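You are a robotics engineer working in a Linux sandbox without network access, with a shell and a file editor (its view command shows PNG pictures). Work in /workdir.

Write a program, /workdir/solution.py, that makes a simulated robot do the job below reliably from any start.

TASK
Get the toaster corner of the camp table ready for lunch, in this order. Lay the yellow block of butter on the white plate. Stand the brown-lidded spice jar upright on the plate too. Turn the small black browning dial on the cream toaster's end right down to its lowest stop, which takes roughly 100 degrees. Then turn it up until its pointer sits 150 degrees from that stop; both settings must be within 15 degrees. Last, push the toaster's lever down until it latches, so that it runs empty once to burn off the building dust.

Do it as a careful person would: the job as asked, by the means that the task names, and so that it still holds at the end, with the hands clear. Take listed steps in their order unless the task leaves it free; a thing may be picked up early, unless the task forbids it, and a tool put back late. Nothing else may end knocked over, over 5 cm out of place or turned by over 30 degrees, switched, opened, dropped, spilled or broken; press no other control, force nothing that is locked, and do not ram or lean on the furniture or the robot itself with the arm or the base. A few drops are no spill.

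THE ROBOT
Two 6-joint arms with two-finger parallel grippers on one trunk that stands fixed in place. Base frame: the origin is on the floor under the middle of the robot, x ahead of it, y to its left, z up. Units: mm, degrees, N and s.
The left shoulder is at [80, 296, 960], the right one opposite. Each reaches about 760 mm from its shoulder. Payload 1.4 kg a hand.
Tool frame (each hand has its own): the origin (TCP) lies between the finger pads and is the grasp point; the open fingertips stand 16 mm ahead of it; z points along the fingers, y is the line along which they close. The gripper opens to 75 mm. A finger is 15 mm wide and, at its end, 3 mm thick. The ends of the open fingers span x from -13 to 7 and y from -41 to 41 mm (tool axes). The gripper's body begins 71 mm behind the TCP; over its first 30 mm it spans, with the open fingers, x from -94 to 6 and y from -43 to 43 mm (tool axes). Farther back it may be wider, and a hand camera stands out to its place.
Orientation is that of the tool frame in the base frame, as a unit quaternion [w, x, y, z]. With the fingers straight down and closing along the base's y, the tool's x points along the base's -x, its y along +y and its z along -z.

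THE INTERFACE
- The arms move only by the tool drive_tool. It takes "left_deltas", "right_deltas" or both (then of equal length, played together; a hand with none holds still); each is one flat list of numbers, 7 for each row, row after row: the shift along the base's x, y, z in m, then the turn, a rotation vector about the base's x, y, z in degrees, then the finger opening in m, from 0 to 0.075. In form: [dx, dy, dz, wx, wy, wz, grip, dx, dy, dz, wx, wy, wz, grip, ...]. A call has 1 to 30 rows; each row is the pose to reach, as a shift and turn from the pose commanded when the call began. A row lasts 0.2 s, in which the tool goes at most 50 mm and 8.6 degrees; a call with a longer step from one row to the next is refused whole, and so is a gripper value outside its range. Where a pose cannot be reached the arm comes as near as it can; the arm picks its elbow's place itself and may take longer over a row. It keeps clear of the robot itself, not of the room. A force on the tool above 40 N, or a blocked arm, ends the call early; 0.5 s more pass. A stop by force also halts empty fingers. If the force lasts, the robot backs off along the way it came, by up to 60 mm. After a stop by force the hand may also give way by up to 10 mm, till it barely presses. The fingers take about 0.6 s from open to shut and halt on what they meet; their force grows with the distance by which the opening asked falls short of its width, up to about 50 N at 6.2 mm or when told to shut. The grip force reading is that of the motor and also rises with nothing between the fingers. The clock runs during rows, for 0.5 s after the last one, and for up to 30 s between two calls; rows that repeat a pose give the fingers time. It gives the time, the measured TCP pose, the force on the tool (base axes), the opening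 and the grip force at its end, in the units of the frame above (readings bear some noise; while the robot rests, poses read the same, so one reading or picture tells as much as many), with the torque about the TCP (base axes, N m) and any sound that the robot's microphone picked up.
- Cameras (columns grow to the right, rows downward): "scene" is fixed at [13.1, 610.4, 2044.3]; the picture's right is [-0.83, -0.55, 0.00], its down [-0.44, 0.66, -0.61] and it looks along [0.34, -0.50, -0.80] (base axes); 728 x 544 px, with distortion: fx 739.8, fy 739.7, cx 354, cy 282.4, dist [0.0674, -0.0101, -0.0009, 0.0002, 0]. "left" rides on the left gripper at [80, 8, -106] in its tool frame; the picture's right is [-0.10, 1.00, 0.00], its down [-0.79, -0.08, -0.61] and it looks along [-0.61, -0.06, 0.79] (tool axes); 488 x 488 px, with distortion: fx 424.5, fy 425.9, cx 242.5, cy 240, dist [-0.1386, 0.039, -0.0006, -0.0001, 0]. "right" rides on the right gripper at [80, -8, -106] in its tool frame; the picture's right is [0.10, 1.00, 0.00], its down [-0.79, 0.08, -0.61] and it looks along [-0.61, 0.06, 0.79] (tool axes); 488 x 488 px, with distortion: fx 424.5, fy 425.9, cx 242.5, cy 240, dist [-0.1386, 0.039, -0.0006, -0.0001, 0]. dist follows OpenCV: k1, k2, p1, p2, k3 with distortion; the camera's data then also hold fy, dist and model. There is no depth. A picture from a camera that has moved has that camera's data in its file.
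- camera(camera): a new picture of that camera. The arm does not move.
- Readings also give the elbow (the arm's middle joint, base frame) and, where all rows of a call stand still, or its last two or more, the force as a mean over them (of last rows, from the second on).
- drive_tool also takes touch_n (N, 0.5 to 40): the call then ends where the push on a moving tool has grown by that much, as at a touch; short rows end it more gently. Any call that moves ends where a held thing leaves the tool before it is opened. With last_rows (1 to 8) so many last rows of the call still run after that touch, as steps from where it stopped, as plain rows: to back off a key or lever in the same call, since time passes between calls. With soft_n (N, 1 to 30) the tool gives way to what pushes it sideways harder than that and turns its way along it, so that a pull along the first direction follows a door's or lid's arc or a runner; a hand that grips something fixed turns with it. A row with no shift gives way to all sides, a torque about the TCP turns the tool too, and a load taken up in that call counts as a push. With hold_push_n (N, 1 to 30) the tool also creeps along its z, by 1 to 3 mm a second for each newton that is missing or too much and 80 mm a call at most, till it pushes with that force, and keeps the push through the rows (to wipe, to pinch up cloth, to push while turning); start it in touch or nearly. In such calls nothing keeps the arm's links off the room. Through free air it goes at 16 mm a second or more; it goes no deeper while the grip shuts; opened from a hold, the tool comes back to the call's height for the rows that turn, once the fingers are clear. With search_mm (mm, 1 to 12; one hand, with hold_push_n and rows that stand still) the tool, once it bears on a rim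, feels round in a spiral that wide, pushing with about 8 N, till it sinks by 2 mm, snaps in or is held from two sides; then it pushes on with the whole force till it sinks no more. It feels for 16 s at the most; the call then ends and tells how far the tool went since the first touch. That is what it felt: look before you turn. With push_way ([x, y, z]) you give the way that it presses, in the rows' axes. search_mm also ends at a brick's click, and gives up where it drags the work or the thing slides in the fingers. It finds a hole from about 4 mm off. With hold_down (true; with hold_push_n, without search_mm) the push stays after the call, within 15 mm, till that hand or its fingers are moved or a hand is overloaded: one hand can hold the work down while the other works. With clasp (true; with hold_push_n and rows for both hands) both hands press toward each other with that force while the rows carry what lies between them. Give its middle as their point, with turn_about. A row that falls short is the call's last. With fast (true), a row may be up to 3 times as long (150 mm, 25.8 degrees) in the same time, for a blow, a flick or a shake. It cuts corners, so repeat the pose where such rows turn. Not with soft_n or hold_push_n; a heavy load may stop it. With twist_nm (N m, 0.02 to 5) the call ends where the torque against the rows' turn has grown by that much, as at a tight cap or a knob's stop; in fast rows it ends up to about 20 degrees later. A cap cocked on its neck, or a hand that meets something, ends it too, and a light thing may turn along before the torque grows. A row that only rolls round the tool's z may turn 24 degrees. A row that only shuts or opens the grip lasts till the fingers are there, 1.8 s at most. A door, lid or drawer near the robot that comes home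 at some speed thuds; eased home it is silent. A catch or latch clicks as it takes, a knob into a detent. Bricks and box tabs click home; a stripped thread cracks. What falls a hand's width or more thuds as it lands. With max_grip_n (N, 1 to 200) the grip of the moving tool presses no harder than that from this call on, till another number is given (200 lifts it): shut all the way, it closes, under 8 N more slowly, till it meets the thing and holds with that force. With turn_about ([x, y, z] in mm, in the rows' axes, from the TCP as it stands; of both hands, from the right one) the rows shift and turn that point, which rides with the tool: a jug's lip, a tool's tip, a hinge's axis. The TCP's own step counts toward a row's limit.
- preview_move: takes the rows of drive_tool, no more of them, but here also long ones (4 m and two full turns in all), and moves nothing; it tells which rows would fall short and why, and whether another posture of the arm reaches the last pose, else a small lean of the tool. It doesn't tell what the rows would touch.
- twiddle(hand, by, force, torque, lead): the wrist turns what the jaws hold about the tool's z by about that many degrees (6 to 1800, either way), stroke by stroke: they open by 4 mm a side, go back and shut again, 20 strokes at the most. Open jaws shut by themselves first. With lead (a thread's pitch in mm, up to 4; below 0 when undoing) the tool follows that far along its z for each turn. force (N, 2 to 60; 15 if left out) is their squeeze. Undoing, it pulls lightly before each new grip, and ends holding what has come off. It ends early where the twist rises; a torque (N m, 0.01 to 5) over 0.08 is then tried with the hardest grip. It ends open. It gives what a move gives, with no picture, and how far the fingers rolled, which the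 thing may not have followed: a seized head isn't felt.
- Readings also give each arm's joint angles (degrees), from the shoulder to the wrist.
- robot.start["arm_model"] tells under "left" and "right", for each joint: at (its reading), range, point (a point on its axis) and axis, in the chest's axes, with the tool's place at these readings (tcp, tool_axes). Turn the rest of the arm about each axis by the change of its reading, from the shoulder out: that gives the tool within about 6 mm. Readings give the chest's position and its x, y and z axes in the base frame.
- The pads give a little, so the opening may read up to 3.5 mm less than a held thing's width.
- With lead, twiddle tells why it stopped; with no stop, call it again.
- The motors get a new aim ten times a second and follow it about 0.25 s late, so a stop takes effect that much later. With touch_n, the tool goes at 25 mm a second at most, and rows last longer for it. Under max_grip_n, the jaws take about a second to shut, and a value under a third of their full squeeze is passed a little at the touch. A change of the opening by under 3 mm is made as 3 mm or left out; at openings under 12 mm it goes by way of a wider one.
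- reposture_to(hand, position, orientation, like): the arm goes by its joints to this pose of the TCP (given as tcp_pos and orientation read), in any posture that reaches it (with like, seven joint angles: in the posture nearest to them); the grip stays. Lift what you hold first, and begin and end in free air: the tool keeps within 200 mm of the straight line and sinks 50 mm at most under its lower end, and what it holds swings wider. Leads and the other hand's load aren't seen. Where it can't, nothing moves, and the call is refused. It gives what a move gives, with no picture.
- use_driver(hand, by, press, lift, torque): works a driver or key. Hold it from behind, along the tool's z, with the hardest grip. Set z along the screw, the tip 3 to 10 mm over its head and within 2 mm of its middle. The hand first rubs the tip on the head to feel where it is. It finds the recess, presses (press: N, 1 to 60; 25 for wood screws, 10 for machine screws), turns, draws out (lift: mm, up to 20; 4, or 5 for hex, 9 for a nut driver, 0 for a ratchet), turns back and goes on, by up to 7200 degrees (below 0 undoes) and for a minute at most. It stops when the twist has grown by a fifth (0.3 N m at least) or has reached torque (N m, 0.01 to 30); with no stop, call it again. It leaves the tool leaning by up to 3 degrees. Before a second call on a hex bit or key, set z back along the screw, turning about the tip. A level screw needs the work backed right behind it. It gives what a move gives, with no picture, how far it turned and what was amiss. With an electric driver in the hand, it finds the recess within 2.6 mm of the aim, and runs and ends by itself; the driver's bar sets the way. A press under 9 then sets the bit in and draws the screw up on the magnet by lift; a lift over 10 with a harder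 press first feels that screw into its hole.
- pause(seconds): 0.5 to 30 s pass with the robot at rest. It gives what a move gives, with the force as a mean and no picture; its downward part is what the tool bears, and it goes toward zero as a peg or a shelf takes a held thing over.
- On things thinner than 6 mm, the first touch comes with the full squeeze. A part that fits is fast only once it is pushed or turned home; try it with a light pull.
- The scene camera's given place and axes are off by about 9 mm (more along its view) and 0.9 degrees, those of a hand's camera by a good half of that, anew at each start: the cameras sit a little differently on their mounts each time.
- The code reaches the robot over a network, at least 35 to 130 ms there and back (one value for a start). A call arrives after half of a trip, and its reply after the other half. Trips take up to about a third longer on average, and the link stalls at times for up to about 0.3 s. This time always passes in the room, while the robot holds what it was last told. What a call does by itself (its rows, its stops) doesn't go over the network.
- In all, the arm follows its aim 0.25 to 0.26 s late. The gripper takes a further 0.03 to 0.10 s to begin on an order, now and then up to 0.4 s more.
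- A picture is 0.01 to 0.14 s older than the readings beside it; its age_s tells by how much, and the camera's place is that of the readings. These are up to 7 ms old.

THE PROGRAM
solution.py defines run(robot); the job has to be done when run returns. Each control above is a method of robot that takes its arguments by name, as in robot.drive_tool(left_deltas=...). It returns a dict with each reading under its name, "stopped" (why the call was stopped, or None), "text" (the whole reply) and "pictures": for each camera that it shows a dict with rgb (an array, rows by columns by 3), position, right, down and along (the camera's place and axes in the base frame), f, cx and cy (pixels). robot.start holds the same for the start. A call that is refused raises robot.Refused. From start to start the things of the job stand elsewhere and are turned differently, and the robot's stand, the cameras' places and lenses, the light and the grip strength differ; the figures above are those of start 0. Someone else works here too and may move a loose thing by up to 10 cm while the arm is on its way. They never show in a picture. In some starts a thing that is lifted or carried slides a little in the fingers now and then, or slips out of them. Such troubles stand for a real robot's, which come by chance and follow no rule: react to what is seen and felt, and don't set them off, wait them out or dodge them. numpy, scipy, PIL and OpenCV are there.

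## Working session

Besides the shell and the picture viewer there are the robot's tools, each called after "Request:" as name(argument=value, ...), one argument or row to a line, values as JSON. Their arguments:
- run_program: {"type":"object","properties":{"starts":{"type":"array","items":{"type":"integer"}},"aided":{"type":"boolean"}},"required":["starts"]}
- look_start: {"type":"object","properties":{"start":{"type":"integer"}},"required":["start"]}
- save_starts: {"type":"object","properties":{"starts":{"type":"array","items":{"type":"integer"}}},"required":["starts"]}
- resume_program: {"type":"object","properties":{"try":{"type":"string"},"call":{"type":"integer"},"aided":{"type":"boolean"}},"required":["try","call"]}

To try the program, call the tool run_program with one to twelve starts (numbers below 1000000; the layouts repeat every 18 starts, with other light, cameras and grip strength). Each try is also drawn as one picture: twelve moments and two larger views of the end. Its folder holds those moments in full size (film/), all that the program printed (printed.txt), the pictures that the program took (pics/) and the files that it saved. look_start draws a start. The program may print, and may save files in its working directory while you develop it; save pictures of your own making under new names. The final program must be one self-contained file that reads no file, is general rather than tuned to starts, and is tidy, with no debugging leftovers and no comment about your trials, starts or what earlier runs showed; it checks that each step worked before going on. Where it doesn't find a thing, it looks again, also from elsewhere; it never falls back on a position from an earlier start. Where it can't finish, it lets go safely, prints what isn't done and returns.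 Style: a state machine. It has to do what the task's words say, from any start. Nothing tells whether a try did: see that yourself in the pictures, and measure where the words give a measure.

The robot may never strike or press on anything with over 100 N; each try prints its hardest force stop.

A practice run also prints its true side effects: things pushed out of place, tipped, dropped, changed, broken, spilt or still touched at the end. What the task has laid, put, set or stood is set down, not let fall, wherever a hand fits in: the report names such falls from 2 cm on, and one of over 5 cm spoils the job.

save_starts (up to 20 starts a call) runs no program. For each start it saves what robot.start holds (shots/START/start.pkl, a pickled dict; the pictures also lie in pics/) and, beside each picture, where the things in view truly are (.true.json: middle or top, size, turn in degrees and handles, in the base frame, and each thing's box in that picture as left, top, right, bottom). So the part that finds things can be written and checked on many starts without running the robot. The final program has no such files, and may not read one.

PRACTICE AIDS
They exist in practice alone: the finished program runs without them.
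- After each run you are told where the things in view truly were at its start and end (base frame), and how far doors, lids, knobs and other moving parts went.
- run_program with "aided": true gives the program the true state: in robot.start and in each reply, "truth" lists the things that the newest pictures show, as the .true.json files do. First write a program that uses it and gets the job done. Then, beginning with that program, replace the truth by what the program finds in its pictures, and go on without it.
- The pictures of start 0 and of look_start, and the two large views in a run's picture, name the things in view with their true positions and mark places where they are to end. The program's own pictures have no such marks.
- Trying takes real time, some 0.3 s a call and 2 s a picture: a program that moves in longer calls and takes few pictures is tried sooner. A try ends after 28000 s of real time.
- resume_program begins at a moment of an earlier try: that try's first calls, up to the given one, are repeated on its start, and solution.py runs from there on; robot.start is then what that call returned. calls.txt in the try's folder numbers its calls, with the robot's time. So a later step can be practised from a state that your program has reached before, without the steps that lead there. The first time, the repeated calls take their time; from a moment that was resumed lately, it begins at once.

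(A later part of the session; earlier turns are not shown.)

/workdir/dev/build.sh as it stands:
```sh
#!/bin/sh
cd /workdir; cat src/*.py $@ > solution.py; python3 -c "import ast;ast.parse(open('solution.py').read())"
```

Request:
run_program(
  starts=[1090,1091,1019,1096,1097,1098,1099,1100,1101,1102,1103,1104],
)

```text
start 1090: the program ran to its end; ended at 347 s after 163 calls; force stops 0; side effects: none; picture: runs/063_start1090/film.png
truly, at the start (base frame, mm): butter middle [446.0, -58.0, 898.0], turned -14.0 degrees; dinner plate middle [472.0, 143.0, 892.0], turned 2.0 degrees; spice jar middle [547.0, -208.0, 930.0], turned -108.0 degrees; toaster browning dial middle [662.0, -30.0, 918.0], turned to 100.0 degrees (shut 0.0, open 250.0); toaster lever middle [771.0, 0.0, 1006.0], slid to -0.0 (shut 0.0, open 76.0); microwave timer dial middle [380.0, 377.0, 977.0], turned to 0.0 degrees (shut 0.0, open 300.0); microwave power dial middle [380.0, 377.0, 1074.0], turned to 180.0 degrees (shut 0.0, open 180.0); lid middle [547.0, -208.0, 974.0], turned -108.0 degrees; microwave door middle [408.0, 606.0, 1021.0], turned to 0.0 degrees (shut 0.0, open 100.0); toaster cancel button middle [665.0, 30.0, 918.0], slid to -0.0 (shut 0.0, open 2.0); slice of bread middle [588.0, 414.0, 1157.0]; green hand towel middle [689.0, -522.0, 913.0], its own corners [[818.0, -349.0, 913.0], [576.0, -346.0, 913.0], [567.0, -687.0, 913.0], [810.0, -690.0, 913.0]], 100% lying open
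truly, at the end (base frame, mm): butter middle [482.0, 173.0, 904.0], turned -10.0 degrees; dinner plate middle [472.0, 143.0, 892.0], turned 2.0 degrees; spice jar middle [473.0, 103.0, 936.0], turned -106.0 degrees; toaster browning dial middle [661.0, -29.0, 918.0], turned to 150.0 degrees (shut 0.0, open 250.0); toaster lever middle [771.0, 0.0, 931.0], slid to 75.4 (shut 0.0, open 76.0); microwave timer dial middle [380.0, 377.0, 977.0], turned to 0.0 degrees (shut 0.0, open 300.0); microwave power dial middle [380.0, 377.0, 1074.0], turned to 180.0 degrees (shut 0.0, open 180.0); lid middle [473.0, 103.0, 981.0], turned -106.0 degrees; microwave door middle [408.0, 606.0, 1021.0], turned to 0.0 degrees (shut 0.0, open 100.0)
truly, parts that move: toaster browning dial turns from 0 (shut) to 250 (open) degrees: 100 at the start, 0 to 150 on the way, 150 at the end; toaster lever slides from 0 (shut) to 76 (open) mm: -0 at the start, -0 to 75.4 on the way, 75.4 at the end; microwave timer dial turns from 0 (shut) to 300 (open) degrees: 0 at the start, 0 to 0 on the way, 0 at the end; microwave power dial turns from 0 (shut) to 180 (open) degrees: 180 at the start, 180 to 180 on the way, 180 at the end; microwave door turns from 0 (shut) to 100 (open) degrees: 0 at the start, 0 to 0 on the way, 0 at the end; toaster cancel button slides from 0 (shut) to 2 (open) mm: -0 at the start, -0 to -0 on the way, -0 at the end
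done: butter laid on the plate
done: spice jar stood on the plate
done: dial turned down to its stop
done: dial turned up by 150 degrees
done: lever latched

start 1091: the program ran to its end; ended at 499 s after 268 calls; force stops 1, the hardest at 40 N; side effects: none; picture: runs/063_start1091/film.png
truly, at the start (base frame, mm): butter middle [538.0, -125.0, 898.0], turned -29.0 degrees; dinner plate middle [495.0, 162.0, 892.0], turned 91.0 degrees; spice jar middle [438.0, -139.0, 930.0], turned -136.0 degrees; toaster browning dial middle [662.0, 20.0, 918.0], turned to 100.0 degrees (shut 0.0, open 250.0); toaster lever middle [771.0, 50.0, 1006.0], slid to -0.0 (shut 0.0, open 76.0); microwave timer dial middle [380.0, 426.0, 977.0], turned to 0.0 degrees (shut 0.0, open 300.0); lid middle [438.0, -139.0, 974.0], turned -136.0 degrees; microwave power dial middle [380.0, 426.0, 1074.0], turned to 180.0 degrees (shut 0.0, open 180.0); microwave door middle [408.0, 656.0, 1021.0], turned to 0.0 degrees (shut 0.0, open 100.0); green hand towel middle [689.0, -472.0, 913.0], its own corners [[818.0, -299.0, 913.0], [576.0, -296.0, 913.0], [567.0, -637.0, 913.0], [810.0, -640.0, 913.0]], 100% lying open; toaster cancel button middle [665.0, 80.0, 918.0], slid to -0.0 (shut 0.0, open 2.0)
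truly, at the end (base frame, mm): butter middle [492.0, 180.0, 904.0], turned 10.0 degrees; dinner plate middle [495.0, 162.0, 892.0], turned 91.0 degrees; spice jar middle [515.0, 118.0, 936.0], turned -93.0 degrees; toaster browning dial middle [661.0, 21.0, 918.0], turned to 150.6 degrees (shut 0.0, open 250.0); toaster lever middle [771.0, 51.0, 931.0], slid to 75.4 (shut 0.0, open 76.0); microwave timer dial middle [380.0, 426.0, 977.0], turned to 0.0 degrees (shut 0.0, open 300.0); microwave power dial middle [380.0, 426.0, 1074.0], turned to 180.0 degrees (shut 0.0, open 180.0); lid middle [515.0, 118.0, 981.0], turned -93.0 degrees; microwave door middle [408.0, 656.0, 1021.0], turned to 0.0 degrees (shut 0.0, open 100.0)
truly, parts that move: toaster browning dial turns from 0 (shut) to 250 (open) degrees: 100 at the start, -0 to 150.7 on the way, 150.6 at the end; toaster lever slides from 0 (shut) to 76 (open) mm: -0 at the start, -0 to 75.4 on the way, 75.4 at the end; microwave timer dial turns from 0 (shut) to 300 (open) degrees: 0 at the start, 0 to 0 on the way, 0 at the end; microwave power dial turns from 0 (shut) to 180 (open) degrees: 180 at the start, 180 to 180 on the way, 180 at the end; microwave door turns from 0 (shut) to 100 (open) degrees: 0 at the start, 0 to 0 on the way, 0 at the end; toaster cancel button slides from 0 (shut) to 2 (open) mm: -0 at the start, -0 to -0 on the way, -0 at the end
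PICK: the butter is 70 mm from where it was
done: butter laid on the plate
done: spice jar stood on the plate
done: dial turned down to its stop
done: dial turned up by 150 degrees
PRESS_LEVER: the right arm was stopped: stopped in row 20 (right hand): the force on the tool passed its limit at 40 N (the readings are from after the stop); the commanded pose is now the measured one
done: lever latched

start 1019: the program ran to its end; ended at 698 s after 332 calls; force stops 0; side effects: none; picture: runs/063_start1019/film.png
truly, at the start (base frame, mm): butter middle [538.0, -125.0, 898.0], turned -29.0 degrees; dinner plate middle [495.0, 162.0, 892.0], turned 91.0 degrees; spice jar middle [438.0, -139.0, 930.0], turned -136.0 degrees; toaster browning dial middle [662.0, 20.0, 918.0], turned to 100.0 degrees (shut 0.0, open 250.0); toaster lever middle [771.0, 50.0, 1006.0], slid to -0.0 (shut 0.0, open 76.0); lid middle [438.0, -139.0, 974.0], turned -136.0 degrees; microwave power dial middle [380.0, 426.0, 1074.0], turned to 180.0 degrees (shut 0.0, open 180.0); green hand towel middle [689.0, -472.0, 913.0], its own corners [[818.0, -299.0, 913.0], [576.0, -296.0, 913.0], [567.0, -637.0, 913.0], [810.0, -640.0, 913.0]], 100% lying open; toaster cancel button middle [665.0, 80.0, 918.0], slid to -0.0 (shut 0.0, open 2.0)
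truly, at the end (base frame, mm): butter middle [480.0, 175.0, 904.0], turned 22.0 degrees; dinner plate middle [495.0, 162.0, 892.0], turned 91.0 degrees; spice jar middle [528.0, 122.0, 936.0], turned 175.0 degrees; toaster browning dial middle [661.0, 21.0, 918.0], turned to 149.5 degrees (shut 0.0, open 250.0); toaster lever middle [771.0, 51.0, 931.0], slid to 75.4 (shut 0.0, open 76.0); microwave power dial middle [380.0, 426.0, 1074.0], turned to 180.0 degrees (shut 0.0, open 180.0); lid middle [528.0, 122.0, 981.0], turned 175.0 degrees
truly, parts that move: toaster browning dial turns from 0 (shut) to 250 (open) degrees: 100 at the start, -0 to 149.5 on the way, 149.5 at the end; toaster lever slides from 0 (shut) to 76 (open) mm: -0 at the start, -0 to 75.4 on the way, 75.4 at the end; microwave power dial turns from 0 (shut) to 180 (open) degrees: 180 at the start, 180 to 180 on the way, 180 at the end; toaster cancel button slides from 0 (shut) to 2 (open) mm: -0 at the start, -0 to -0 on the way, -0 at the end; microwave door turns from 0 (shut) to 100 (open) degrees: 0 at the start, 0 to 0 on the way, 0 at the end
PICK: the butter is 71 mm from where it was
PICK: the butter is 27 mm from where it was
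done: butter laid on the plate
done: spice jar stood on the plate
done: dial turned down to its stop
done: dial turned up by 150 degrees
done: lever latched

start 1096: the program ran to its end; ended at 449 s after 224 calls; force stops 0; side effects: none; picture: runs/063_start1096/film.png
truly, at the start (base frame, mm): butter middle [487.0, -97.0, 898.0], turned 95.0 degrees; dinner plate middle [500.0, 123.0, 892.0], turned 178.0 degrees; spice jar middle [537.0, -207.0, 930.0], turned 65.0 degrees; toaster browning dial middle [662.0, -80.0, 918.0], turned to 100.0 degrees (shut 0.0, open 250.0); toaster lever middle [771.0, -50.0, 1006.0], slid to -0.0 (shut 0.0, open 76.0); microwave door middle [408.0, 556.0, 1021.0], turned to 0.0 degrees (shut 0.0, open 100.0); microwave power dial middle [380.0, 327.0, 1074.0], turned to 180.0 degrees (shut 0.0, open 180.0); microwave timer dial middle [380.0, 327.0, 977.0], turned to 0.0 degrees (shut 0.0, open 300.0); lid middle [537.0, -207.0, 974.0], turned 65.0 degrees; microwave turntable middle [573.0, 548.0, 928.0], turned to 0.0 degrees (shut 0.0, open 90.0)
truly, at the end (base frame, mm): butter middle [509.0, 151.0, 904.0], turned 159.0 degrees; dinner plate middle [500.0, 123.0, 892.0], turned 178.0 degrees; spice jar middle [486.0, 92.0, 936.0], turned 72.0 degrees; toaster browning dial middle [661.0, -80.0, 918.0], turned to 150.2 degrees (shut 0.0, open 250.0); toaster lever middle [771.0, -50.0, 931.0], slid to 75.4 (shut 0.0, open 76.0); microwave timer dial middle [380.0, 327.0, 977.0], turned to 0.0 degrees (shut 0.0, open 300.0); microwave power dial middle [380.0, 327.0, 1074.0], turned to 180.0 degrees (shut 0.0, open 180.0); microwave door middle [408.0, 556.0, 1021.0], turned to 0.0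 degrees (shut 0.0, open 100.0); lid middle [486.0, 92.0, 981.0], turned 72.0 degrees
truly, parts that move: toaster browning dial turns from 0 (shut) to 250 (open) degrees: 100 at the start, 0 to 150.2 on the way, 150.2 at the end; toaster lever slides from 0 (shut) to 76 (open) mm: -0 at the start, -0 to 75.4 on the way, 75.4 at the end; microwave door turns from 0 (shut) to 100 (open) degrees: 0 at the start, 0 to 0 on the way, 0 at the end; microwave power dial turns from 0 (shut) to 180 (open) degrees: 180 at the start, 180 to 180 on the way, 180 at the end; microwave timer dial turns from 0 (shut) to 300 (open) degrees: 0 at the start, 0 to 0 on the way, 0 at the end; microwave turntable turns from 0 (shut) to 90 (open) degrees: 0 at the start, 0 to 0 on the way, 0 at the end; toaster cancel button slides from 0 (shut) to 2 (open) mm: -0 at the start, -0 to -0 on the way, -0 at the end
the butter is set down again: it has slid in the fingers
the butter is set down again: it has slid in the fingers
done: butter laid on the plate
done: spice jar stood on the plate
done: dial turned down to its stop
done: dial turned up by 150 degrees
done: lever latched

start 1097: the program ran to its end; ended at 417 s after 193 calls; force stops 0; side effects: none; picture: runs/063_start1097/film.png
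truly, at the start (base frame, mm): butter middle [542.0, 11.0, 898.0], turned -139.0 degrees; dinner plate middle [510.0, 230.0, 892.0], turned 180.0 degrees; spice jar middle [426.0, -117.0, 930.0], turned -4.0 degrees; toaster browning dial middle [662.0, 20.0, 918.0], turned to 100.0 degrees (shut 0.0, open 250.0); toaster lever middle [771.0, 50.0, 1006.0], slid to -0.0 (shut 0.0, open 76.0); lid middle [426.0, -117.0, 974.0], turned -4.0 degrees; microwave power dial middle [380.0, 426.0, 1074.0], turned to 180.0 degrees (shut 0.0, open 180.0); slice of bread middle [588.0, 418.0, 1157.0]; green hand towel middle [689.0, -472.0, 913.0], its own corners [[818.0, -299.0, 913.0], [576.0, -296.0, 913.0], [567.0, -637.0, 913.0], [810.0, -640.0, 913.0]], 100% lying open; toaster cancel button middle [665.0, 80.0, 918.0], slid to -0.0 (shut 0.0, open 2.0)
truly, at the end (base frame, mm): butter middle [509.0, 256.0, 904.0], turned -170.0 degrees; dinner plate middle [510.0, 230.0, 892.0], turned -180.0 degrees; spice jar middle [528.0, 185.0, 936.0], turned 29.0 degrees; toaster browning dial middle [662.0, 20.0, 918.0], turned to 150.1 degrees (shut 0.0, open 250.0); toaster lever middle [771.0, 50.0, 931.0], slid to 75.4 (shut 0.0, open 76.0); microwave power dial middle [380.0, 426.0, 1074.0], turned to 180.0 degrees (shut 0.0, open 180.0); lid middle [528.0, 185.0, 981.0], turned 29.0 degrees
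truly, parts that move: toaster browning dial turns from 0 (shut) to 250 (open) degrees: 100 at the start, -0 to 150.3 on the way, 150.1 at the end; toaster lever slides from 0 (shut) to 76 (open) mm: -0 at the start, -0 to 75.4 on the way, 75.4 at the end; microwave power dial turns from 0 (shut) to 180 (open) degrees: 180 at the start, 180 to 180 on the way, 180 at the end; toaster cancel button slides from 0 (shut) to 2 (open) mm: -0 at the start, -0 to -0 on the way, -0 at the end
done: butter laid on the plate
done: spice jar stood on the plate
done: dial turned down to its stop
done: dial turned up by 150 degrees
CHECK_LEVER: the lever has come up again
done: lever latched

start 1098: the program ran to its end; ended at 626 s after 292 calls; force stops 0; side effects: none; picture: runs/063_start1098/film.png
truly, at the start (base frame, mm): butter middle [467.0, -68.0, 898.0], turned -169.0 degrees; dinner plate middle [460.0, 180.0, 892.0], turned 180.0 degrees; spice jar middle [463.0, -194.0, 930.0], turned -106.0 degrees; toaster browning dial middle [612.0, -30.0, 918.0], turned to 100.0 degrees (shut 0.0, open 250.0); toaster lever middle [721.0, 0.0, 1006.0], slid to -0.0 (shut 0.0, open 76.0); microwave power dial middle [330.0, 377.0, 1074.0], turned to 180.0 degrees (shut 0.0, open 180.0); microwave timer dial middle [330.0, 377.0, 977.0], turned to 0.0 degrees (shut 0.0, open 300.0); lid middle [463.0, -194.0, 974.0], turned -106.0 degrees; toaster cancel button middle [615.0, 30.0, 918.0], slid to -0.0 (shut 0.0, open 2.0); slice of bread middle [580.0, 481.0, 1157.0]; microwave door middle [358.0, 606.0, 1021.0], turned to 0.0 degrees (shut 0.0, open 100.0); toaster middle [752.0, 0.0, 975.0], turned -90.0 degrees; green hand towel middle [639.0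, -522.0, 913.0], its own corners [[768.0, -349.0, 913.0], [526.0, -346.0, 913.0], [517.0, -687.0, 913.0], [760.0, -690.0, 913.0]], 100% lying open
truly, at the end (base frame, mm): butter middle [437.0, 144.0, 904.0], turned -159.0 degrees; dinner plate middle [441.0, 121.0, 892.0], turned 179.0 degrees; spice jar middle [458.0, 78.0, 936.0], turned -54.0 degrees; toaster browning dial middle [611.0, -30.0, 918.0], turned to 150.3 degrees (shut 0.0, open 250.0); toaster lever middle [721.0, 0.0, 931.0], slid to 75.4 (shut 0.0, open 76.0); microwave timer dial middle [330.0, 377.0, 977.0], turned to 0.0 degrees (shut 0.0, open 300.0); microwave power dial middle [330.0, 377.0, 1074.0], turned to 180.0 degrees (shut 0.0, open 180.0); microwave door middle [358.0, 606.0, 1021.0], turned to 0.0 degrees (shut 0.0, open 100.0); lid middle [458.0, 78.0, 981.0], turned -54.0 degrees
truly, parts that move: toaster browning dial turns from 0 (shut) to 250 (open) degrees: 100 at the start, -0 to 150.5 on the way, 150.3 at the end; toaster lever slides from 0 (shut) to 76 (open) mm: -0 at the start, -0 to 75.4 on the way, 75.4 at the end; microwave power dial turns from 0 (shut) to 180 (open) degrees: 180 at the start, 180 to 180 on the way, 180 at the end; microwave timer dial turns from 0 (shut) to 300 (open) degrees: 0 at the start, 0 to 0 on the way, 0 at the end; toaster cancel button slides from 0 (shut) to 2 (open) mm: -0 at the start, -0 to -0 on the way, -0 at the end; microwave door turns from 0 (shut) to 100 (open) degrees: 0 at the start, 0 to 0 on the way, 0 at the end
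SET_DOWN: the butter has come down on something
the butter is set down again: it has slid in the fingers
PICK: the butter does not lie as it was thought to
CARRY: the butter has slipped out of the fingers
done: butter laid on the plate
done: spice jar stood on the plate
done: dial turned down to its stop
done: dial turned up by 150 degrees
done: lever latched

start 1099: the program ran to its end; ended at 371 s after 176 calls; force stops 0; side effects: none; picture: runs/063_start1099/film.png
truly, at the start (base frame, mm): butter middle [546.0, -80.0, 898.0], turned -129.0 degrees; dinner plate middle [498.0, 170.0, 892.0], turned 175.0 degrees; spice jar middle [443.0, -101.0, 930.0], turned 147.0 degrees; toaster browning dial middle [662.0, -30.0, 918.0], turned to 100.0 degrees (shut 0.0, open 250.0); toaster lever middle [771.0, 0.0, 1006.0], slid to -0.0 (shut 0.0, open 76.0); microwave power dial middle [380.0, 377.0, 1074.0], turned to 180.0 degrees (shut 0.0, open 180.0); lid middle [443.0, -101.0, 974.0], turned 147.0 degrees; microwave door middle [408.0, 606.0, 1021.0], turned to 0.0 degrees (shut 0.0, open 100.0); toaster cancel button middle [665.0, 30.0, 918.0], slid to -0.0 (shut 0.0, open 2.0); green hand towel middle [689.0, -522.0, 913.0], its own corners [[818.0, -349.0, 913.0], [576.0, -346.0, 913.0], [567.0, -687.0, 913.0], [810.0, -690.0, 913.0]], 100% lying open
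truly, at the end (base frame, mm): butter middle [470.0, 191.0, 904.0], turned -121.0 degrees; dinner plate middle [498.0, 170.0, 892.0], turned 175.0 degrees; spice jar middle [524.0, 162.0, 936.0], turned -180.0 degrees; toaster browning dial middle [661.0, -30.0, 918.0], turned to 150.5 degrees (shut 0.0, open 250.0); toaster lever middle [771.0, 0.0, 931.0], slid to 75.4 (shut 0.0, open 76.0); microwave timer dial middle [380.0, 377.0, 977.0], turned to 0.0 degrees (shut 0.0, open 300.0); microwave power dial middle [380.0, 377.0, 1074.0], turned to 180.0 degrees (shut 0.0, open 180.0); lid middle [524.0, 162.0, 981.0], turned -180.0 degrees; microwave door middle [408.0, 606.0, 1021.0], turned to 0.0 degrees (shut 0.0, open 100.0)
truly, parts that move: toaster browning dial turns from 0 (shut) to 250 (open) degrees: 100 at the start, 0 to 150.6 on the way, 150.5 at the end; toaster lever slides from 0 (shut) to 76 (open) mm: -0 at the start, -0 to 75.4 on the way, 75.4 at the end; microwave power dial turns from 0 (shut) to 180 (open) degrees: 180 at the start, 180 to 180 on the way, 180 at the end; microwave door turns from 0 (shut) to 100 (open) degrees: 0 at the start, 0 to 0 on the way, 0 at the end; toaster cancel button slides from 0 (shut) to 2 (open) mm: -0 at the start, -0 to -0 on the way, -0 at the end; microwave timer dial turns from 0 (shut) to 300 (open) degrees: 0 at the start, 0 to 0 on the way, 0 at the end
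done: butter laid on the plate
done: spice jar stood on the plate
done: dial turned down to its stop
done: dial turned up by 150 degrees
done: lever latched

start 1100: the program ran to its end; ended at 428 s after 206 calls; force stops 1, the hardest at 40 N; side effects: none; picture: runs/063_start1100/film.png
truly, at the start (base frame, mm): butter middle [453.0, -17.0, 898.0], turned -126.0 degrees; dinner plate middle [510.0, 230.0, 892.0], turned 180.0 degrees; spice jar middle [451.0, -152.0, 930.0], turned -156.0 degrees; toaster browning dial middle [662.0, 20.0, 918.0], turned to 100.0 degrees (shut 0.0, open 250.0); toaster lever middle [771.0, 50.0, 1006.0], slid to -0.0 (shut 0.0, open 76.0); lid middle [451.0, -152.0, 974.0], turned -156.0 degrees; green hand towel middle [689.0, -472.0, 913.0], its own corners [[818.0, -299.0, 913.0], [576.0, -296.0, 913.0], [567.0, -637.0, 913.0], [810.0, -640.0, 913.0]], 100% lying open; toaster cancel button middle [665.0, 80.0, 918.0], slid to -0.0 (shut 0.0, open 2.0)
truly, at the end (base frame, mm): butter middle [524.0, 256.0, 904.0], turned 160.0 degrees; dinner plate middle [510.0, 230.0, 892.0], turned -180.0 degrees; spice jar middle [505.0, 185.0, 936.0], turned -145.0 degrees; toaster browning dial middle [661.0, 20.0, 918.0], turned to 150.5 degrees (shut 0.0, open 250.0); toaster lever middle [771.0, 50.0, 931.0], slid to 75.4 (shut 0.0, open 76.0); lid middle [505.0, 185.0, 981.0], turned -145.0 degrees
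truly, parts that move: toaster browning dial turns from 0 (shut) to 250 (open) degrees: 100 at the start, -0 to 152.4 on the way, 150.5 at the end; toaster lever slides from 0 (shut) to 76 (open) mm: -0 at the start, -0 to 75.4 on the way, 75.4 at the end; toaster cancel button slides from 0 (shut) to 2 (open) mm: -0 at the start, -0 to -0 on the way, -0 at the end; microwave power dial turns from 0 (shut) to 180 (open) degrees: 180 at the start, 180 to 180 on the way, 180 at the end; microwave door turns from 0 (shut) to 100 (open) degrees: 0 at the start, 0 to 0 on the way, 0 at the end
PICK: the butter is not in sight where it was
done: butter laid on the plate
done: spice jar stood on the plate
done: dial turned down to its stop
done: dial turned up by 150 degrees
PRESS_LEVER: the left arm was stopped: stopped in row 19 (left hand): the force on the tool passed its limit at 40 N (the readings are from after the stop); the commanded pose is now the measured one
done: lever latched

start 1101: the program ran to its end; ended at 417 s after 193 calls; force stops 0; side effects: none; picture: runs/063_start1101/film.png
truly, at the start (base frame, mm): butter middle [570.0, 25.0, 898.0], turned 102.0 degrees; dinner plate middle [560.0, 230.0, 892.0], turned 180.0 degrees; spice jar middle [482.0, -154.0, 930.0], turned 131.0 degrees; toaster browning dial middle [712.0, 20.0, 918.0], turned to 100.0 degrees (shut 0.0, open 250.0); toaster lever middle [821.0, 50.0, 1006.0], slid to -0.0 (shut 0.0, open 76.0); lid middle [482.0, -154.0, 974.0], turned 131.0 degrees; microwave power dial middle [430.0, 426.0, 1074.0], turned to 180.0 degrees (shut 0.0, open 180.0)
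truly, at the end (base frame, mm): butter middle [574.0, 250.0, 904.0], turned 161.0 degrees; dinner plate middle [560.0, 230.0, 892.0], turned -180.0 degrees; spice jar middle [551.0, 182.0, 936.0], turned 162.0 degrees; toaster browning dial middle [711.0, 20.0, 918.0], turned to 149.5 degrees (shut 0.0, open 250.0); toaster lever middle [821.0, 50.0, 931.0], slid to 75.4 (shut 0.0, open 76.0); microwave power dial middle [430.0, 426.0, 1074.0], turned to 180.0 degrees (shut 0.0, open 180.0); lid middle [551.0, 182.0, 981.0], turned 162.0 degrees
truly, parts that move: toaster browning dial turns from 0 (shut) to 250 (open) degrees: 100 at the start, -0 to 154.8 on the way, 149.5 at the end; toaster lever slides from 0 (shut) to 76 (open) mm: -0 at the start, -0 to 75.4 on the way, 75.4 at the end; microwave power dial turns from 0 (shut) to 180 (open) degrees: 180 at the start, 180 to 180 on the way, 180 at the end; toaster cancel button slides from 0 (shut) to 2 (open) mm: -0 at the start, -0 to -0 on the way, -0 at the end
PICK: the butter is 67 mm from where it was
done: butter laid on the plate
done: spice jar stood on the plate
done: dial turned down to its stop
done: dial turned up by 150 degrees
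done: lever latched

start 1102: the program ran to its end; ended at 361 s after 180 calls; force stops 0; side effects: none; picture: runs/063_start1102/film.png
truly, at the start (base frame, mm): butter middle [439.0, -37.0, 898.0], turned -13.0 degrees; dinner plate middle [512.0, 184.0, 892.0], turned 93.0 degrees; spice jar middle [543.0, -68.0, 930.0], turned -31.0 degrees; toaster browning dial middle [662.0, 20.0, 918.0], turned to 100.0 degrees (shut 0.0, open 250.0); toaster lever middle [771.0, 50.0, 1006.0], slid to -0.0 (shut 0.0, open 76.0); microwave power dial middle [380.0, 426.0, 1074.0], turned to 180.0 degrees (shut 0.0, open 180.0); lid middle [543.0, -68.0, 974.0], turned -31.0 degrees; microwave door middle [408.0, 656.0, 1021.0], turned to 0.0 degrees (shut 0.0, open 100.0); toaster cancel button middle [665.0, 80.0, 918.0], slid to -0.0 (shut 0.0, open 2.0)
truly, at the end (base frame, mm): butter middle [513.0, 211.0, 904.0], turned -11.0 degrees; dinner plate middle [512.0, 184.0, 892.0], turned 93.0 degrees; spice jar middle [489.0, 152.0, 936.0], turned -29.0 degrees; toaster browning dial middle [659.0, 15.0, 918.0], turned to 149.9 degrees (shut 0.0, open 250.0); toaster lever middle [768.0, 47.0, 931.0], slid to 75.4 (shut 0.0, open 76.0); microwave timer dial middle [380.0, 426.0, 977.0], turned to 0.0 degrees (shut 0.0, open 300.0); microwave power dial middle [380.0, 426.0, 1074.0], turned to 180.0 degrees (shut 0.0, open 180.0); lid middle [489.0, 152.0, 981.0], turned -29.0 degrees; microwave door middle [408.0, 656.0, 1021.0], turned to 0.0 degrees (shut 0.0, open 100.0)
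truly, parts that move: toaster browning dial turns from 0 (shut) to 250 (open) degrees: 100 at the start, 0 to 149.9 on the way, 149.9 at the end; toaster lever slides from 0 (shut) to 76 (open) mm: -0 at the start, -0 to 75.4 on the way, 75.4 at the end; microwave power dial turns from 0 (shut) to 180 (open) degrees: 180 at the start, 180 to 180 on the way, 180 at the end; microwave door turns from 0 (shut) to 100 (open) degrees: 0 at the start, 0 to 0 on the way, 0 at the end; toaster cancel button slides from 0 (shut) to 2 (open) mm: -0 at the start, -0 to -0 on the way, -0 at the end; microwave timer dial turns from 0 (shut) to 300 (open) degrees: 0 at the start, 0 to 0 on the way, 0 at the end
done: butter laid on the plate
done: spice jar stood on the plate
done: dial turned down to its stop
done: dial turned up by 150 degrees
CHECK_LEVER: the lever has come up again
done: lever latched

start 1103: the program ran to its end; ended at 317 s after 149 calls; force stops 0; side effects: none; picture: runs/063_start1103/film.png
truly, at the start (base frame, mm): butter middle [435.0, -113.0, 898.0], turned -56.0 degrees; dinner plate middle [466.0, 120.0, 892.0], turned 90.0 degrees; spice jar middle [400.0, -242.0, 930.0], turned -9.0 degrees; toaster lever middle [721.0, -50.0, 1006.0], slid to -0.0 (shut 0.0, open 76.0); microwave power dial middle [330.0, 327.0, 1074.0], turned to 180.0 degrees (shut 0.0, open 180.0); slice of bread middle [538.0, 332.0, 1157.0]; lid middle [400.0, -242.0, 974.0], turned -9.0 degrees; slice of bread middle [537.0, 472.0, 1157.0]; microwave door middle [358.0, 556.0, 1021.0], turned to 0.0 degrees (shut 0.0, open 100.0); green hand towel middle [639.0, -572.0, 913.0], its own corners [[768.0, -399.0, 913.0], [526.0, -396.0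, 913.0], [517.0, -737.0, 913.0], [760.0, -740.0, 913.0]], 100% lying open
truly, at the end (base frame, mm): butter middle [478.0, 146.0, 904.0], turned -21.0 degrees; dinner plate middle [466.0, 120.0, 892.0], turned 90.0 degrees; spice jar middle [457.0, 82.0, 936.0], turned -4.0 degrees; toaster lever middle [721.0, -50.0, 931.0], slid to 75.4 (shut 0.0, open 76.0); microwave door middle [358.0, 556.0, 1021.0], turned to 0.0 degrees (shut 0.0, open 100.0); lid middle [457.0, 82.0, 981.0], turned -4.0 degrees; slice of bread middle [538.0, 332.0, 1157.0]
truly, parts that move: toaster lever slides from 0 (shut) to 76 (open) mm: -0 at the start, -0 to 75.4 on the way, 75.4 at the end; microwave power dial turns from 0 (shut) to 180 (open) degrees: 180 at the start, 180 to 180 on the way, 180 at the end; microwave door turns from 0 (shut) to 100 (open) degrees: 0 at the start, 0 to 0 on the way, 0 at the end; toaster cancel button slides from 0 (shut) to 2 (open) mm: -0 at the start, -0 to -0 on the way, -0 at the end; toaster browning dial turns from 0 (shut) to 250 (open) degrees: 100 at the start, 0 to 150.4 on the way, 150.3 at the end
done: butter laid on the plate
done: spice jar stood on the plate
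done: dial turned down to its stop
done: dial turned up by 150 degrees
done: lever latched

start 1104: the program ran to its end; ended at 370 s after 186 calls; force stops 0; side effects: none; picture: runs/063_start1104/film.png
truly, at the start (base frame, mm): butter middle [493.0, -107.0, 898.0], turned 67.0 degrees; dinner plate middle [473.0, 115.0, 892.0], turned -3.0 degrees; spice jar middle [518.0, -208.0, 930.0], turned 145.0 degrees; toaster browning dial middle [662.0, -30.0, 918.0], turned to 100.0 degrees (shut 0.0, open 250.0); toaster lever middle [771.0, 0.0, 1006.0], slid to -0.0 (shut 0.0, open 76.0); lid middle [518.0, -208.0, 974.0], turned 145.0 degrees; toaster cancel button middle [665.0, 30.0, 918.0], slid to -0.0 (shut 0.0, open 2.0); green hand towel middle [689.0, -522.0, 913.0], its own corners [[818.0, -349.0, 913.0], [576.0, -346.0, 913.0], [567.0, -687.0, 913.0], [810.0, -690.0, 913.0]], 100% lying open
truly, at the end (base frame, mm): butter middle [459.0, 140.0, 904.0], turned 30.0 degrees; dinner plate middle [473.0, 115.0, 892.0], turned -3.0 degrees; spice jar middle [497.0, 83.0, 936.0], turned -150.0 degrees; toaster browning dial middle [661.0, -29.0, 918.0], turned to 150.3 degrees (shut 0.0, open 250.0); toaster lever middle [771.0, 1.0, 931.0], slid to 75.4 (shut 0.0, open 76.0); lid middle [497.0, 83.0, 981.0], turned -150.0 degrees
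truly, parts that move: toaster browning dial turns from 0 (shut) to 250 (open) degrees: 100 at the start, 0 to 150.4 on the way, 150.3 at the end; toaster lever slides from 0 (shut) to 76 (open) mm: -0 at the start, -0 to 75.4 on the way, 75.4 at the end; toaster cancel button slides from 0 (shut) to 2 (open) mm: -0 at the start, -0 to -0 on the way, -0 at the end; microwave door turns from 0 (shut) to 100 (open) degrees: 0 at the start, 0 to 0 on the way, 0 at the end; microwave timer dial turns from 0 (shut) to 300 (open) degrees: 0 at the start, 0 to 0 on the way, 0 at the end
done: butter laid on the plate
done: spice jar stood on the plate
done: dial turned down to its stop
done: dial turned up by 150 degrees
done: lever latched
```

```bash
cd /workdir; grep -vE "^\[[0-9]+\]  [lr] t" runs/063_start1098/notes.txt | sed -n 10,125p | cut -c1-150
```

```text
[12]   locate dark 4 (array([606.9, -31. , 872.2]), 0.3, [1.0, 0.92])
[12]   correct left by [ 1.7 -1.3 -2.6  0.9 -3.1 -1.3] error [-3.7 -6.6 -2.6  0.9 -3.1 -1.3]
[15]   locate brown 1 (array([ 458.2, -195.3,  880.9]), -0.2, [1.0, 0.95])
[15] == SURVEY
[16]   locate dark 3 (array([616.3, -35. , 880.3]), -1.0, [1.0, 0.97])
[16]   locate bright 1 (array([459.6, 179.1, 882.7]), 2.5, [0.49, 0.99])
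[16]   locate yellow 1 (array([466.8, -73.4, 875. ]), 9.0, [1.0, 0.98])
[17]   locate brown 1 (array([ 458.4, -195.6,  880.5]), -0.3, [1.0, 0.95])
[17] == CHOOSE
[17] == PICK butter left 20 goal [455.8 205.6 886. ]
[21]   locate yellow 1 (array([472.9, -70.9, 876. ]), 10.4, [1.0, 0.94])
[21]   correct left by [-4.7  2.   6.7  0.1  2.7 -1.4] error [-8.4 -4.6  4.1  1.  -0.5 -2.7]
[24]   locate yellow 1 (array([464.7, -70.3, 881. ]), 8.4, [0.98, 0.83])
[24]   correct left by [-0.1  0.2 -1.  -0.1 -0.1  0.6] error [-8.4 -4.5  3.1  0.8 -0.5 -2.1]
[30]   locate bright 1 (array([459.4, 179.1, 882.8]), 3.7, [0.67, 0.99])
[30]   locate brown 1 None
[30] == CARRY
[32]   locate bright 1 (array([459.4, 179.1, 882.9]), 3.8, [0.65, 0.99])
[32]   locate brown 1 None
[36]   locate bright 1 None
[36]   locate brown 1 (array([ 458.5, -195.6,  880.4]), -0.7, [1.0, 0.95])
[36] == SET_DOWN
[41] TROUBLE in set_down the butter has come down on something
[41] == RECOVER
[42] == CARRY
[44]   locate bright 1 None
[44]   locate brown 1 (array([ 458.5, -195.8,  880.4]), -1.2, [1.0, 0.95])
[48]   locate bright 1 (array([440.6, 120.1, 884.8]), 1.4, [0.47, 0.93])
[48]   locate brown 1 (array([ 459. , -196.4,  879.9]), 0.2, [0.62, 0.93])
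[48] == REPLAN
[48] == CARRY
[51] == SET_DOWN
[60] == PARK
[63] == SURVEY
[64]   locate dark 3 (array([616.4, -35. , 880.2]), -1.0, [1.0, 0.97])
[64]   locate bright 1 (array([440.9, 120.3, 881.7]), -4.4, [0.62, 0.93])
[64]   locate yellow 1 (array([532.2, -36.4, 877.5]), -0.4, [1.0, 0.75])
[65]   locate brown 1 (array([ 458.5, -195.7,  880.4]), -0.7, [1.0, 0.95])
[65] == CHOOSE
[65] == PICK butter right 16 goal [420.  137.5 886. ]
[68]   locate yellow 1 (array([524.8, -20.1, 891.5]), -5.9, [0.9, 0.79])
[68]   correct right by [  1.3   2.8 -11.6 -17.4  -4.9   6.2] error [ -4.1  -2.6 -20.1 -19.2  -5.1   5.8]
[68] TROUBLE in pick the butter does not lie as it was thought to
[68] == RECOVER
[70] == PARK
[72] == SURVEY
[73]   locate dark 3 (array([616.3, -35. , 880.2]), -1.0, [1.0, 0.97])
[73]   locate bright 1 (array([440.8, 120.3, 881.7]), -4.5, [0.62, 0.93])
[73]   locate yellow 1 (array([532.9, -36.8, 876.9]), -0.4, [1.0, 0.75])
[73] == INSPECT
[74]   locate brown 1 (array([ 458.4, -195.4,  880.8]), -0.6, [1.0, 0.95])
[74]   locate brown 1 (array([ 490.3, -253.8,  883.4]), -58.0, [1.0, 0.95])
[76] == PARK
[77]   locate brown 1 (array([ 454.9, -203.1,  881.4]), 0.2, [1.0, 0.96])
[77]   locate brown 1 (array([ 458.5, -195.7,  880.4]), -0.2, [1.0, 0.95])
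[77] == CHOOSE
[77] == PICK butter right 21 goal [480.8 -72.1 880. ]
[80]   locate yellow 1 (array([523.7, -18.3, 894.4]), -4.9, [0.79, 0.87])
[80]   correct right by [  5.2  -9.4 -13.4  -0.8  -0.4  -0.9] error [ -0.3 -14.8 -21.9  -2.6  -0.5  -1.3]
[83]   locate yellow 1 (array([530.5, -31.5, 880.5]), -7.2, [0.74, 0.84])
[83]   correct right by [-0.4  2.2  0.5 -0.6 -0.1  1.4] error [ -0.7 -12.5 -21.5  -3.2  -0.7   0.2]
[88]   locate bright 1 (array([440.9, 120.3, 881.5]), -5.9, [0.5, 0.99])
[88]   locate brown 1 None
[88] == CARRY
[89] TROUBLE in carry the butter has slipped out of the fingers
[89] == RECOVER
[91] == PARK
[93] == SURVEY
[94]   locate dark 3 (array([616.3, -35. , 880.3]), -1.0, [1.0, 0.97])
[94]   locate bright 1 (array([441. , 120. , 881.4]), -3.0, [0.62, 0.99])
[94]   locate yellow 1 (array([543.4, -48.7, 879.5]), -15.3, [1.0, 0.87])
[94] == INSPECT
[95]   locate brown 1 (array([ 458.4, -195.5,  880.7]), -0.4, [1.0, 0.95])
[95]   locate brown 1 (array([ 490.2, -253.8,  883.4]), -58.0, [1.0, 0.95])
[97] == PARK
[98]   locate brown 1 (array([ 459.7, -211.9,  868.8]), -4.4, [1.0, 0.99])
[98]   locate brown 1 (array([ 458.5, -195.6,  880.6]), -3.0, [1.0, 0.95])
[98] == CHOOSE
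[98] == PICK butter right 14 goal [525.8 -72.9 880. ]
[102]   locate yellow 1 (array([550. , -55.3, 863.1]), -15.1, [1.0, 0.87])
[102]   correct right by [-2.2  5.  20.3  1.3  2.7 -0.2] error [-2.9 -7.5 -1.2 -1.9  2.1 -0. ]
[105]   locate yellow 1 (array([544.4, -49.8, 882.4]), -15.5, [1.0, 0.9])
[105]   correct right by [-1.6  1.8 -2.7 -0.6 -0.4  0.1] error [-4.5 -5.6 -3.9 -2.5  1.7  0.1]
[110] TROUBLE in follow the right arm was stopped: stopped in row 4 (right hand): the held thing left the tool; the commanded pose is now the measured
[113]   locate bright 1 (array([441. , 120.2, 881.6]), -4.9, [0.5, 0.99])
[113]   locate brown 1 None
[113] == CARRY
[115]   locate bright 1 (array([441. , 120.1, 881.4]), -4.8, [0.58, 0.99])
[115]   locate brown 1 None
[119]   locate bright 1 (array([441. , 120.1, 881.4]), -4.8, [0.59, 0.99])
[119]   locate brown 1 None
[119] == SET_DOWN
[126] == PARK
[129] == SURVEY
[130]   locate dark 3 (array([616.3, -35. , 880.3]), -0.9, [1.0, 0.97])
[130]   locate bright 1 (array([441. , 120. , 881.4]), -3.0, [0.62, 0.99])
[130]   locate yellow 1 (array([530.6, -75. , 876.9]), -21.5, [1.0, 0.96])
[130] == INSPECT
[131]   locate brown 1 (array([ 458.3, -195.4,  880.8]), -0.4, [1.0, 0.95])
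[131]   locate brown 1 (array([ 490.4, -254.1,  883.4]), -60.0, [1.0, 0.95])
[133] == PARK
[134]   locate brown 1 (array([ 454.6, -203. ,  881.6]), 1.4, [1.0, 0.96])
[134]   locate brown 1 (array([ 458.6, -196. ,  880.2]), 0.8, [1.0, 0.95])
[134] == CHOOSE
[134] == PICK butter right 18 goal [431.9 145.7 886. ]
[138]   locate yellow 1 (array([529.7, -72.4, 877.7]), -20.9, [1.0, 0.92])
[138]   correct right by [ 0.5 -0.4  3.   0.3  0.6 -0.5] error [-4.  -6.  -1.  -2.2  2.3 -0.4]
[141]   locate yellow 1 (array([529.6, -73.8, 881.5]), -21.8, [1.0, 0.87])
[141]   correct right by [-0.6  0.5 -1.5  0.3 -0.1  0.3] error [-4.6 -5.5 -2.5 -2.   2.2 -0.1]
[145] TROUBLE in follow the right arm was stopped: stopped in row 3 (right hand): the held thing left the tool; the commanded pose is now the measured
[148]   locate bright 1 (array([441. , 120.1, 881.4]), -5.1, [0.58, 0.99])
[148]   locate brown 1 None
[148] == CARRY
[153]   locate bright 1 None
[153]   locate brown 1 (array([ 458.6, -195.8,  880.2]), 0.4, [1.0, 0.95])
[153] == SET_DOWN
```

View /workdir/runs/063_start1098/film.png

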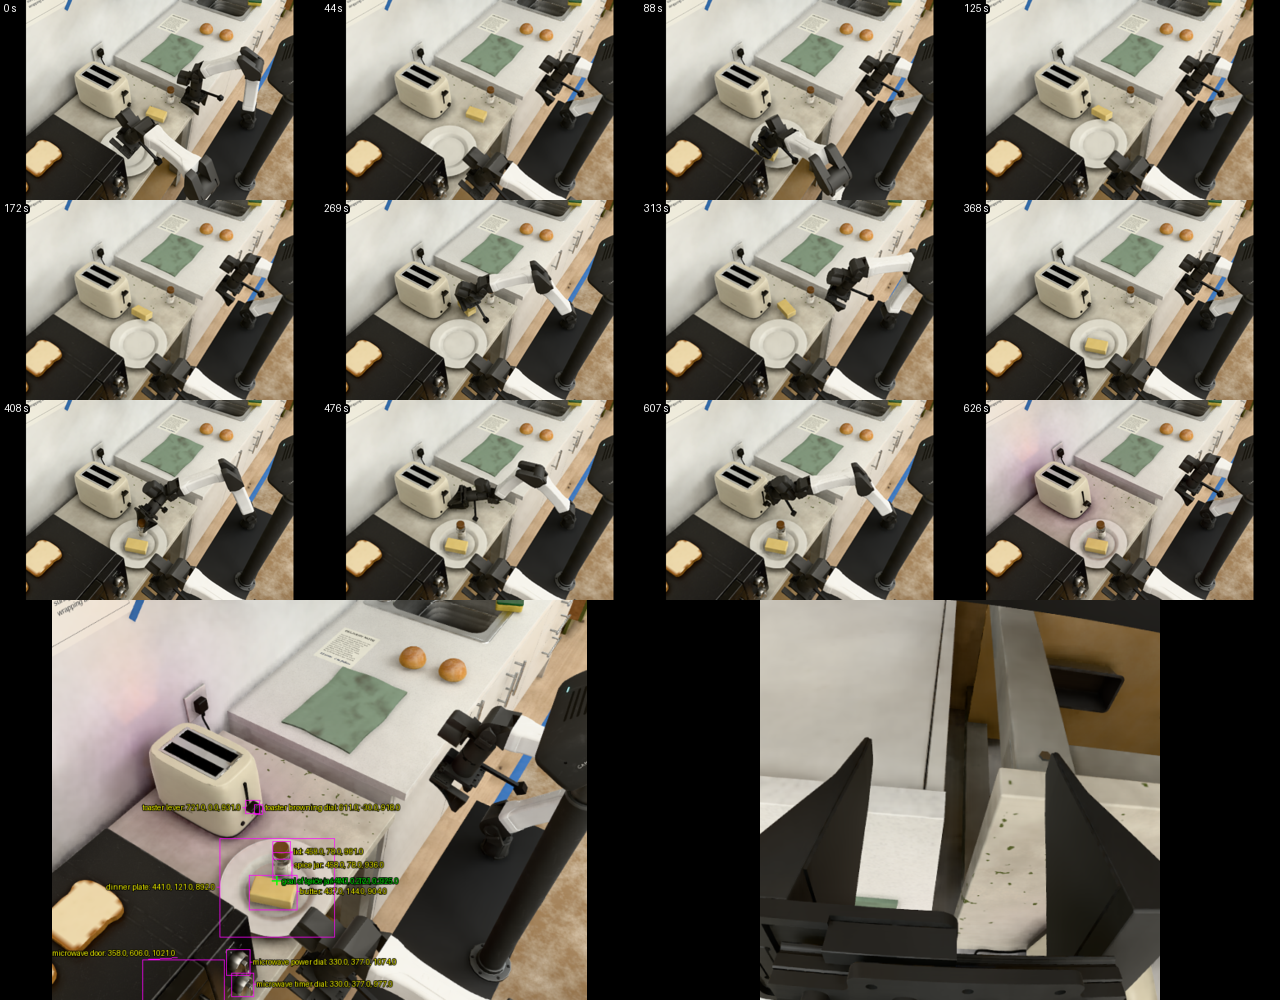

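```bash
cd /workdir && dev/build.sh && awk 'length>120' solution.py | head; grep -n -i -E "pickle|open\(|truth|debug|start [0-9]|trial" solution.py; wc solution.py; cp solution.py /tmp/cand4.py; rm -rf /tmp/src_cand4; cp -r src /tmp/src_cand4; python3 -c "import ast;ast.parse(open('solution.py').read())"
```

```text
 1532  9270 77376 solution.py
```

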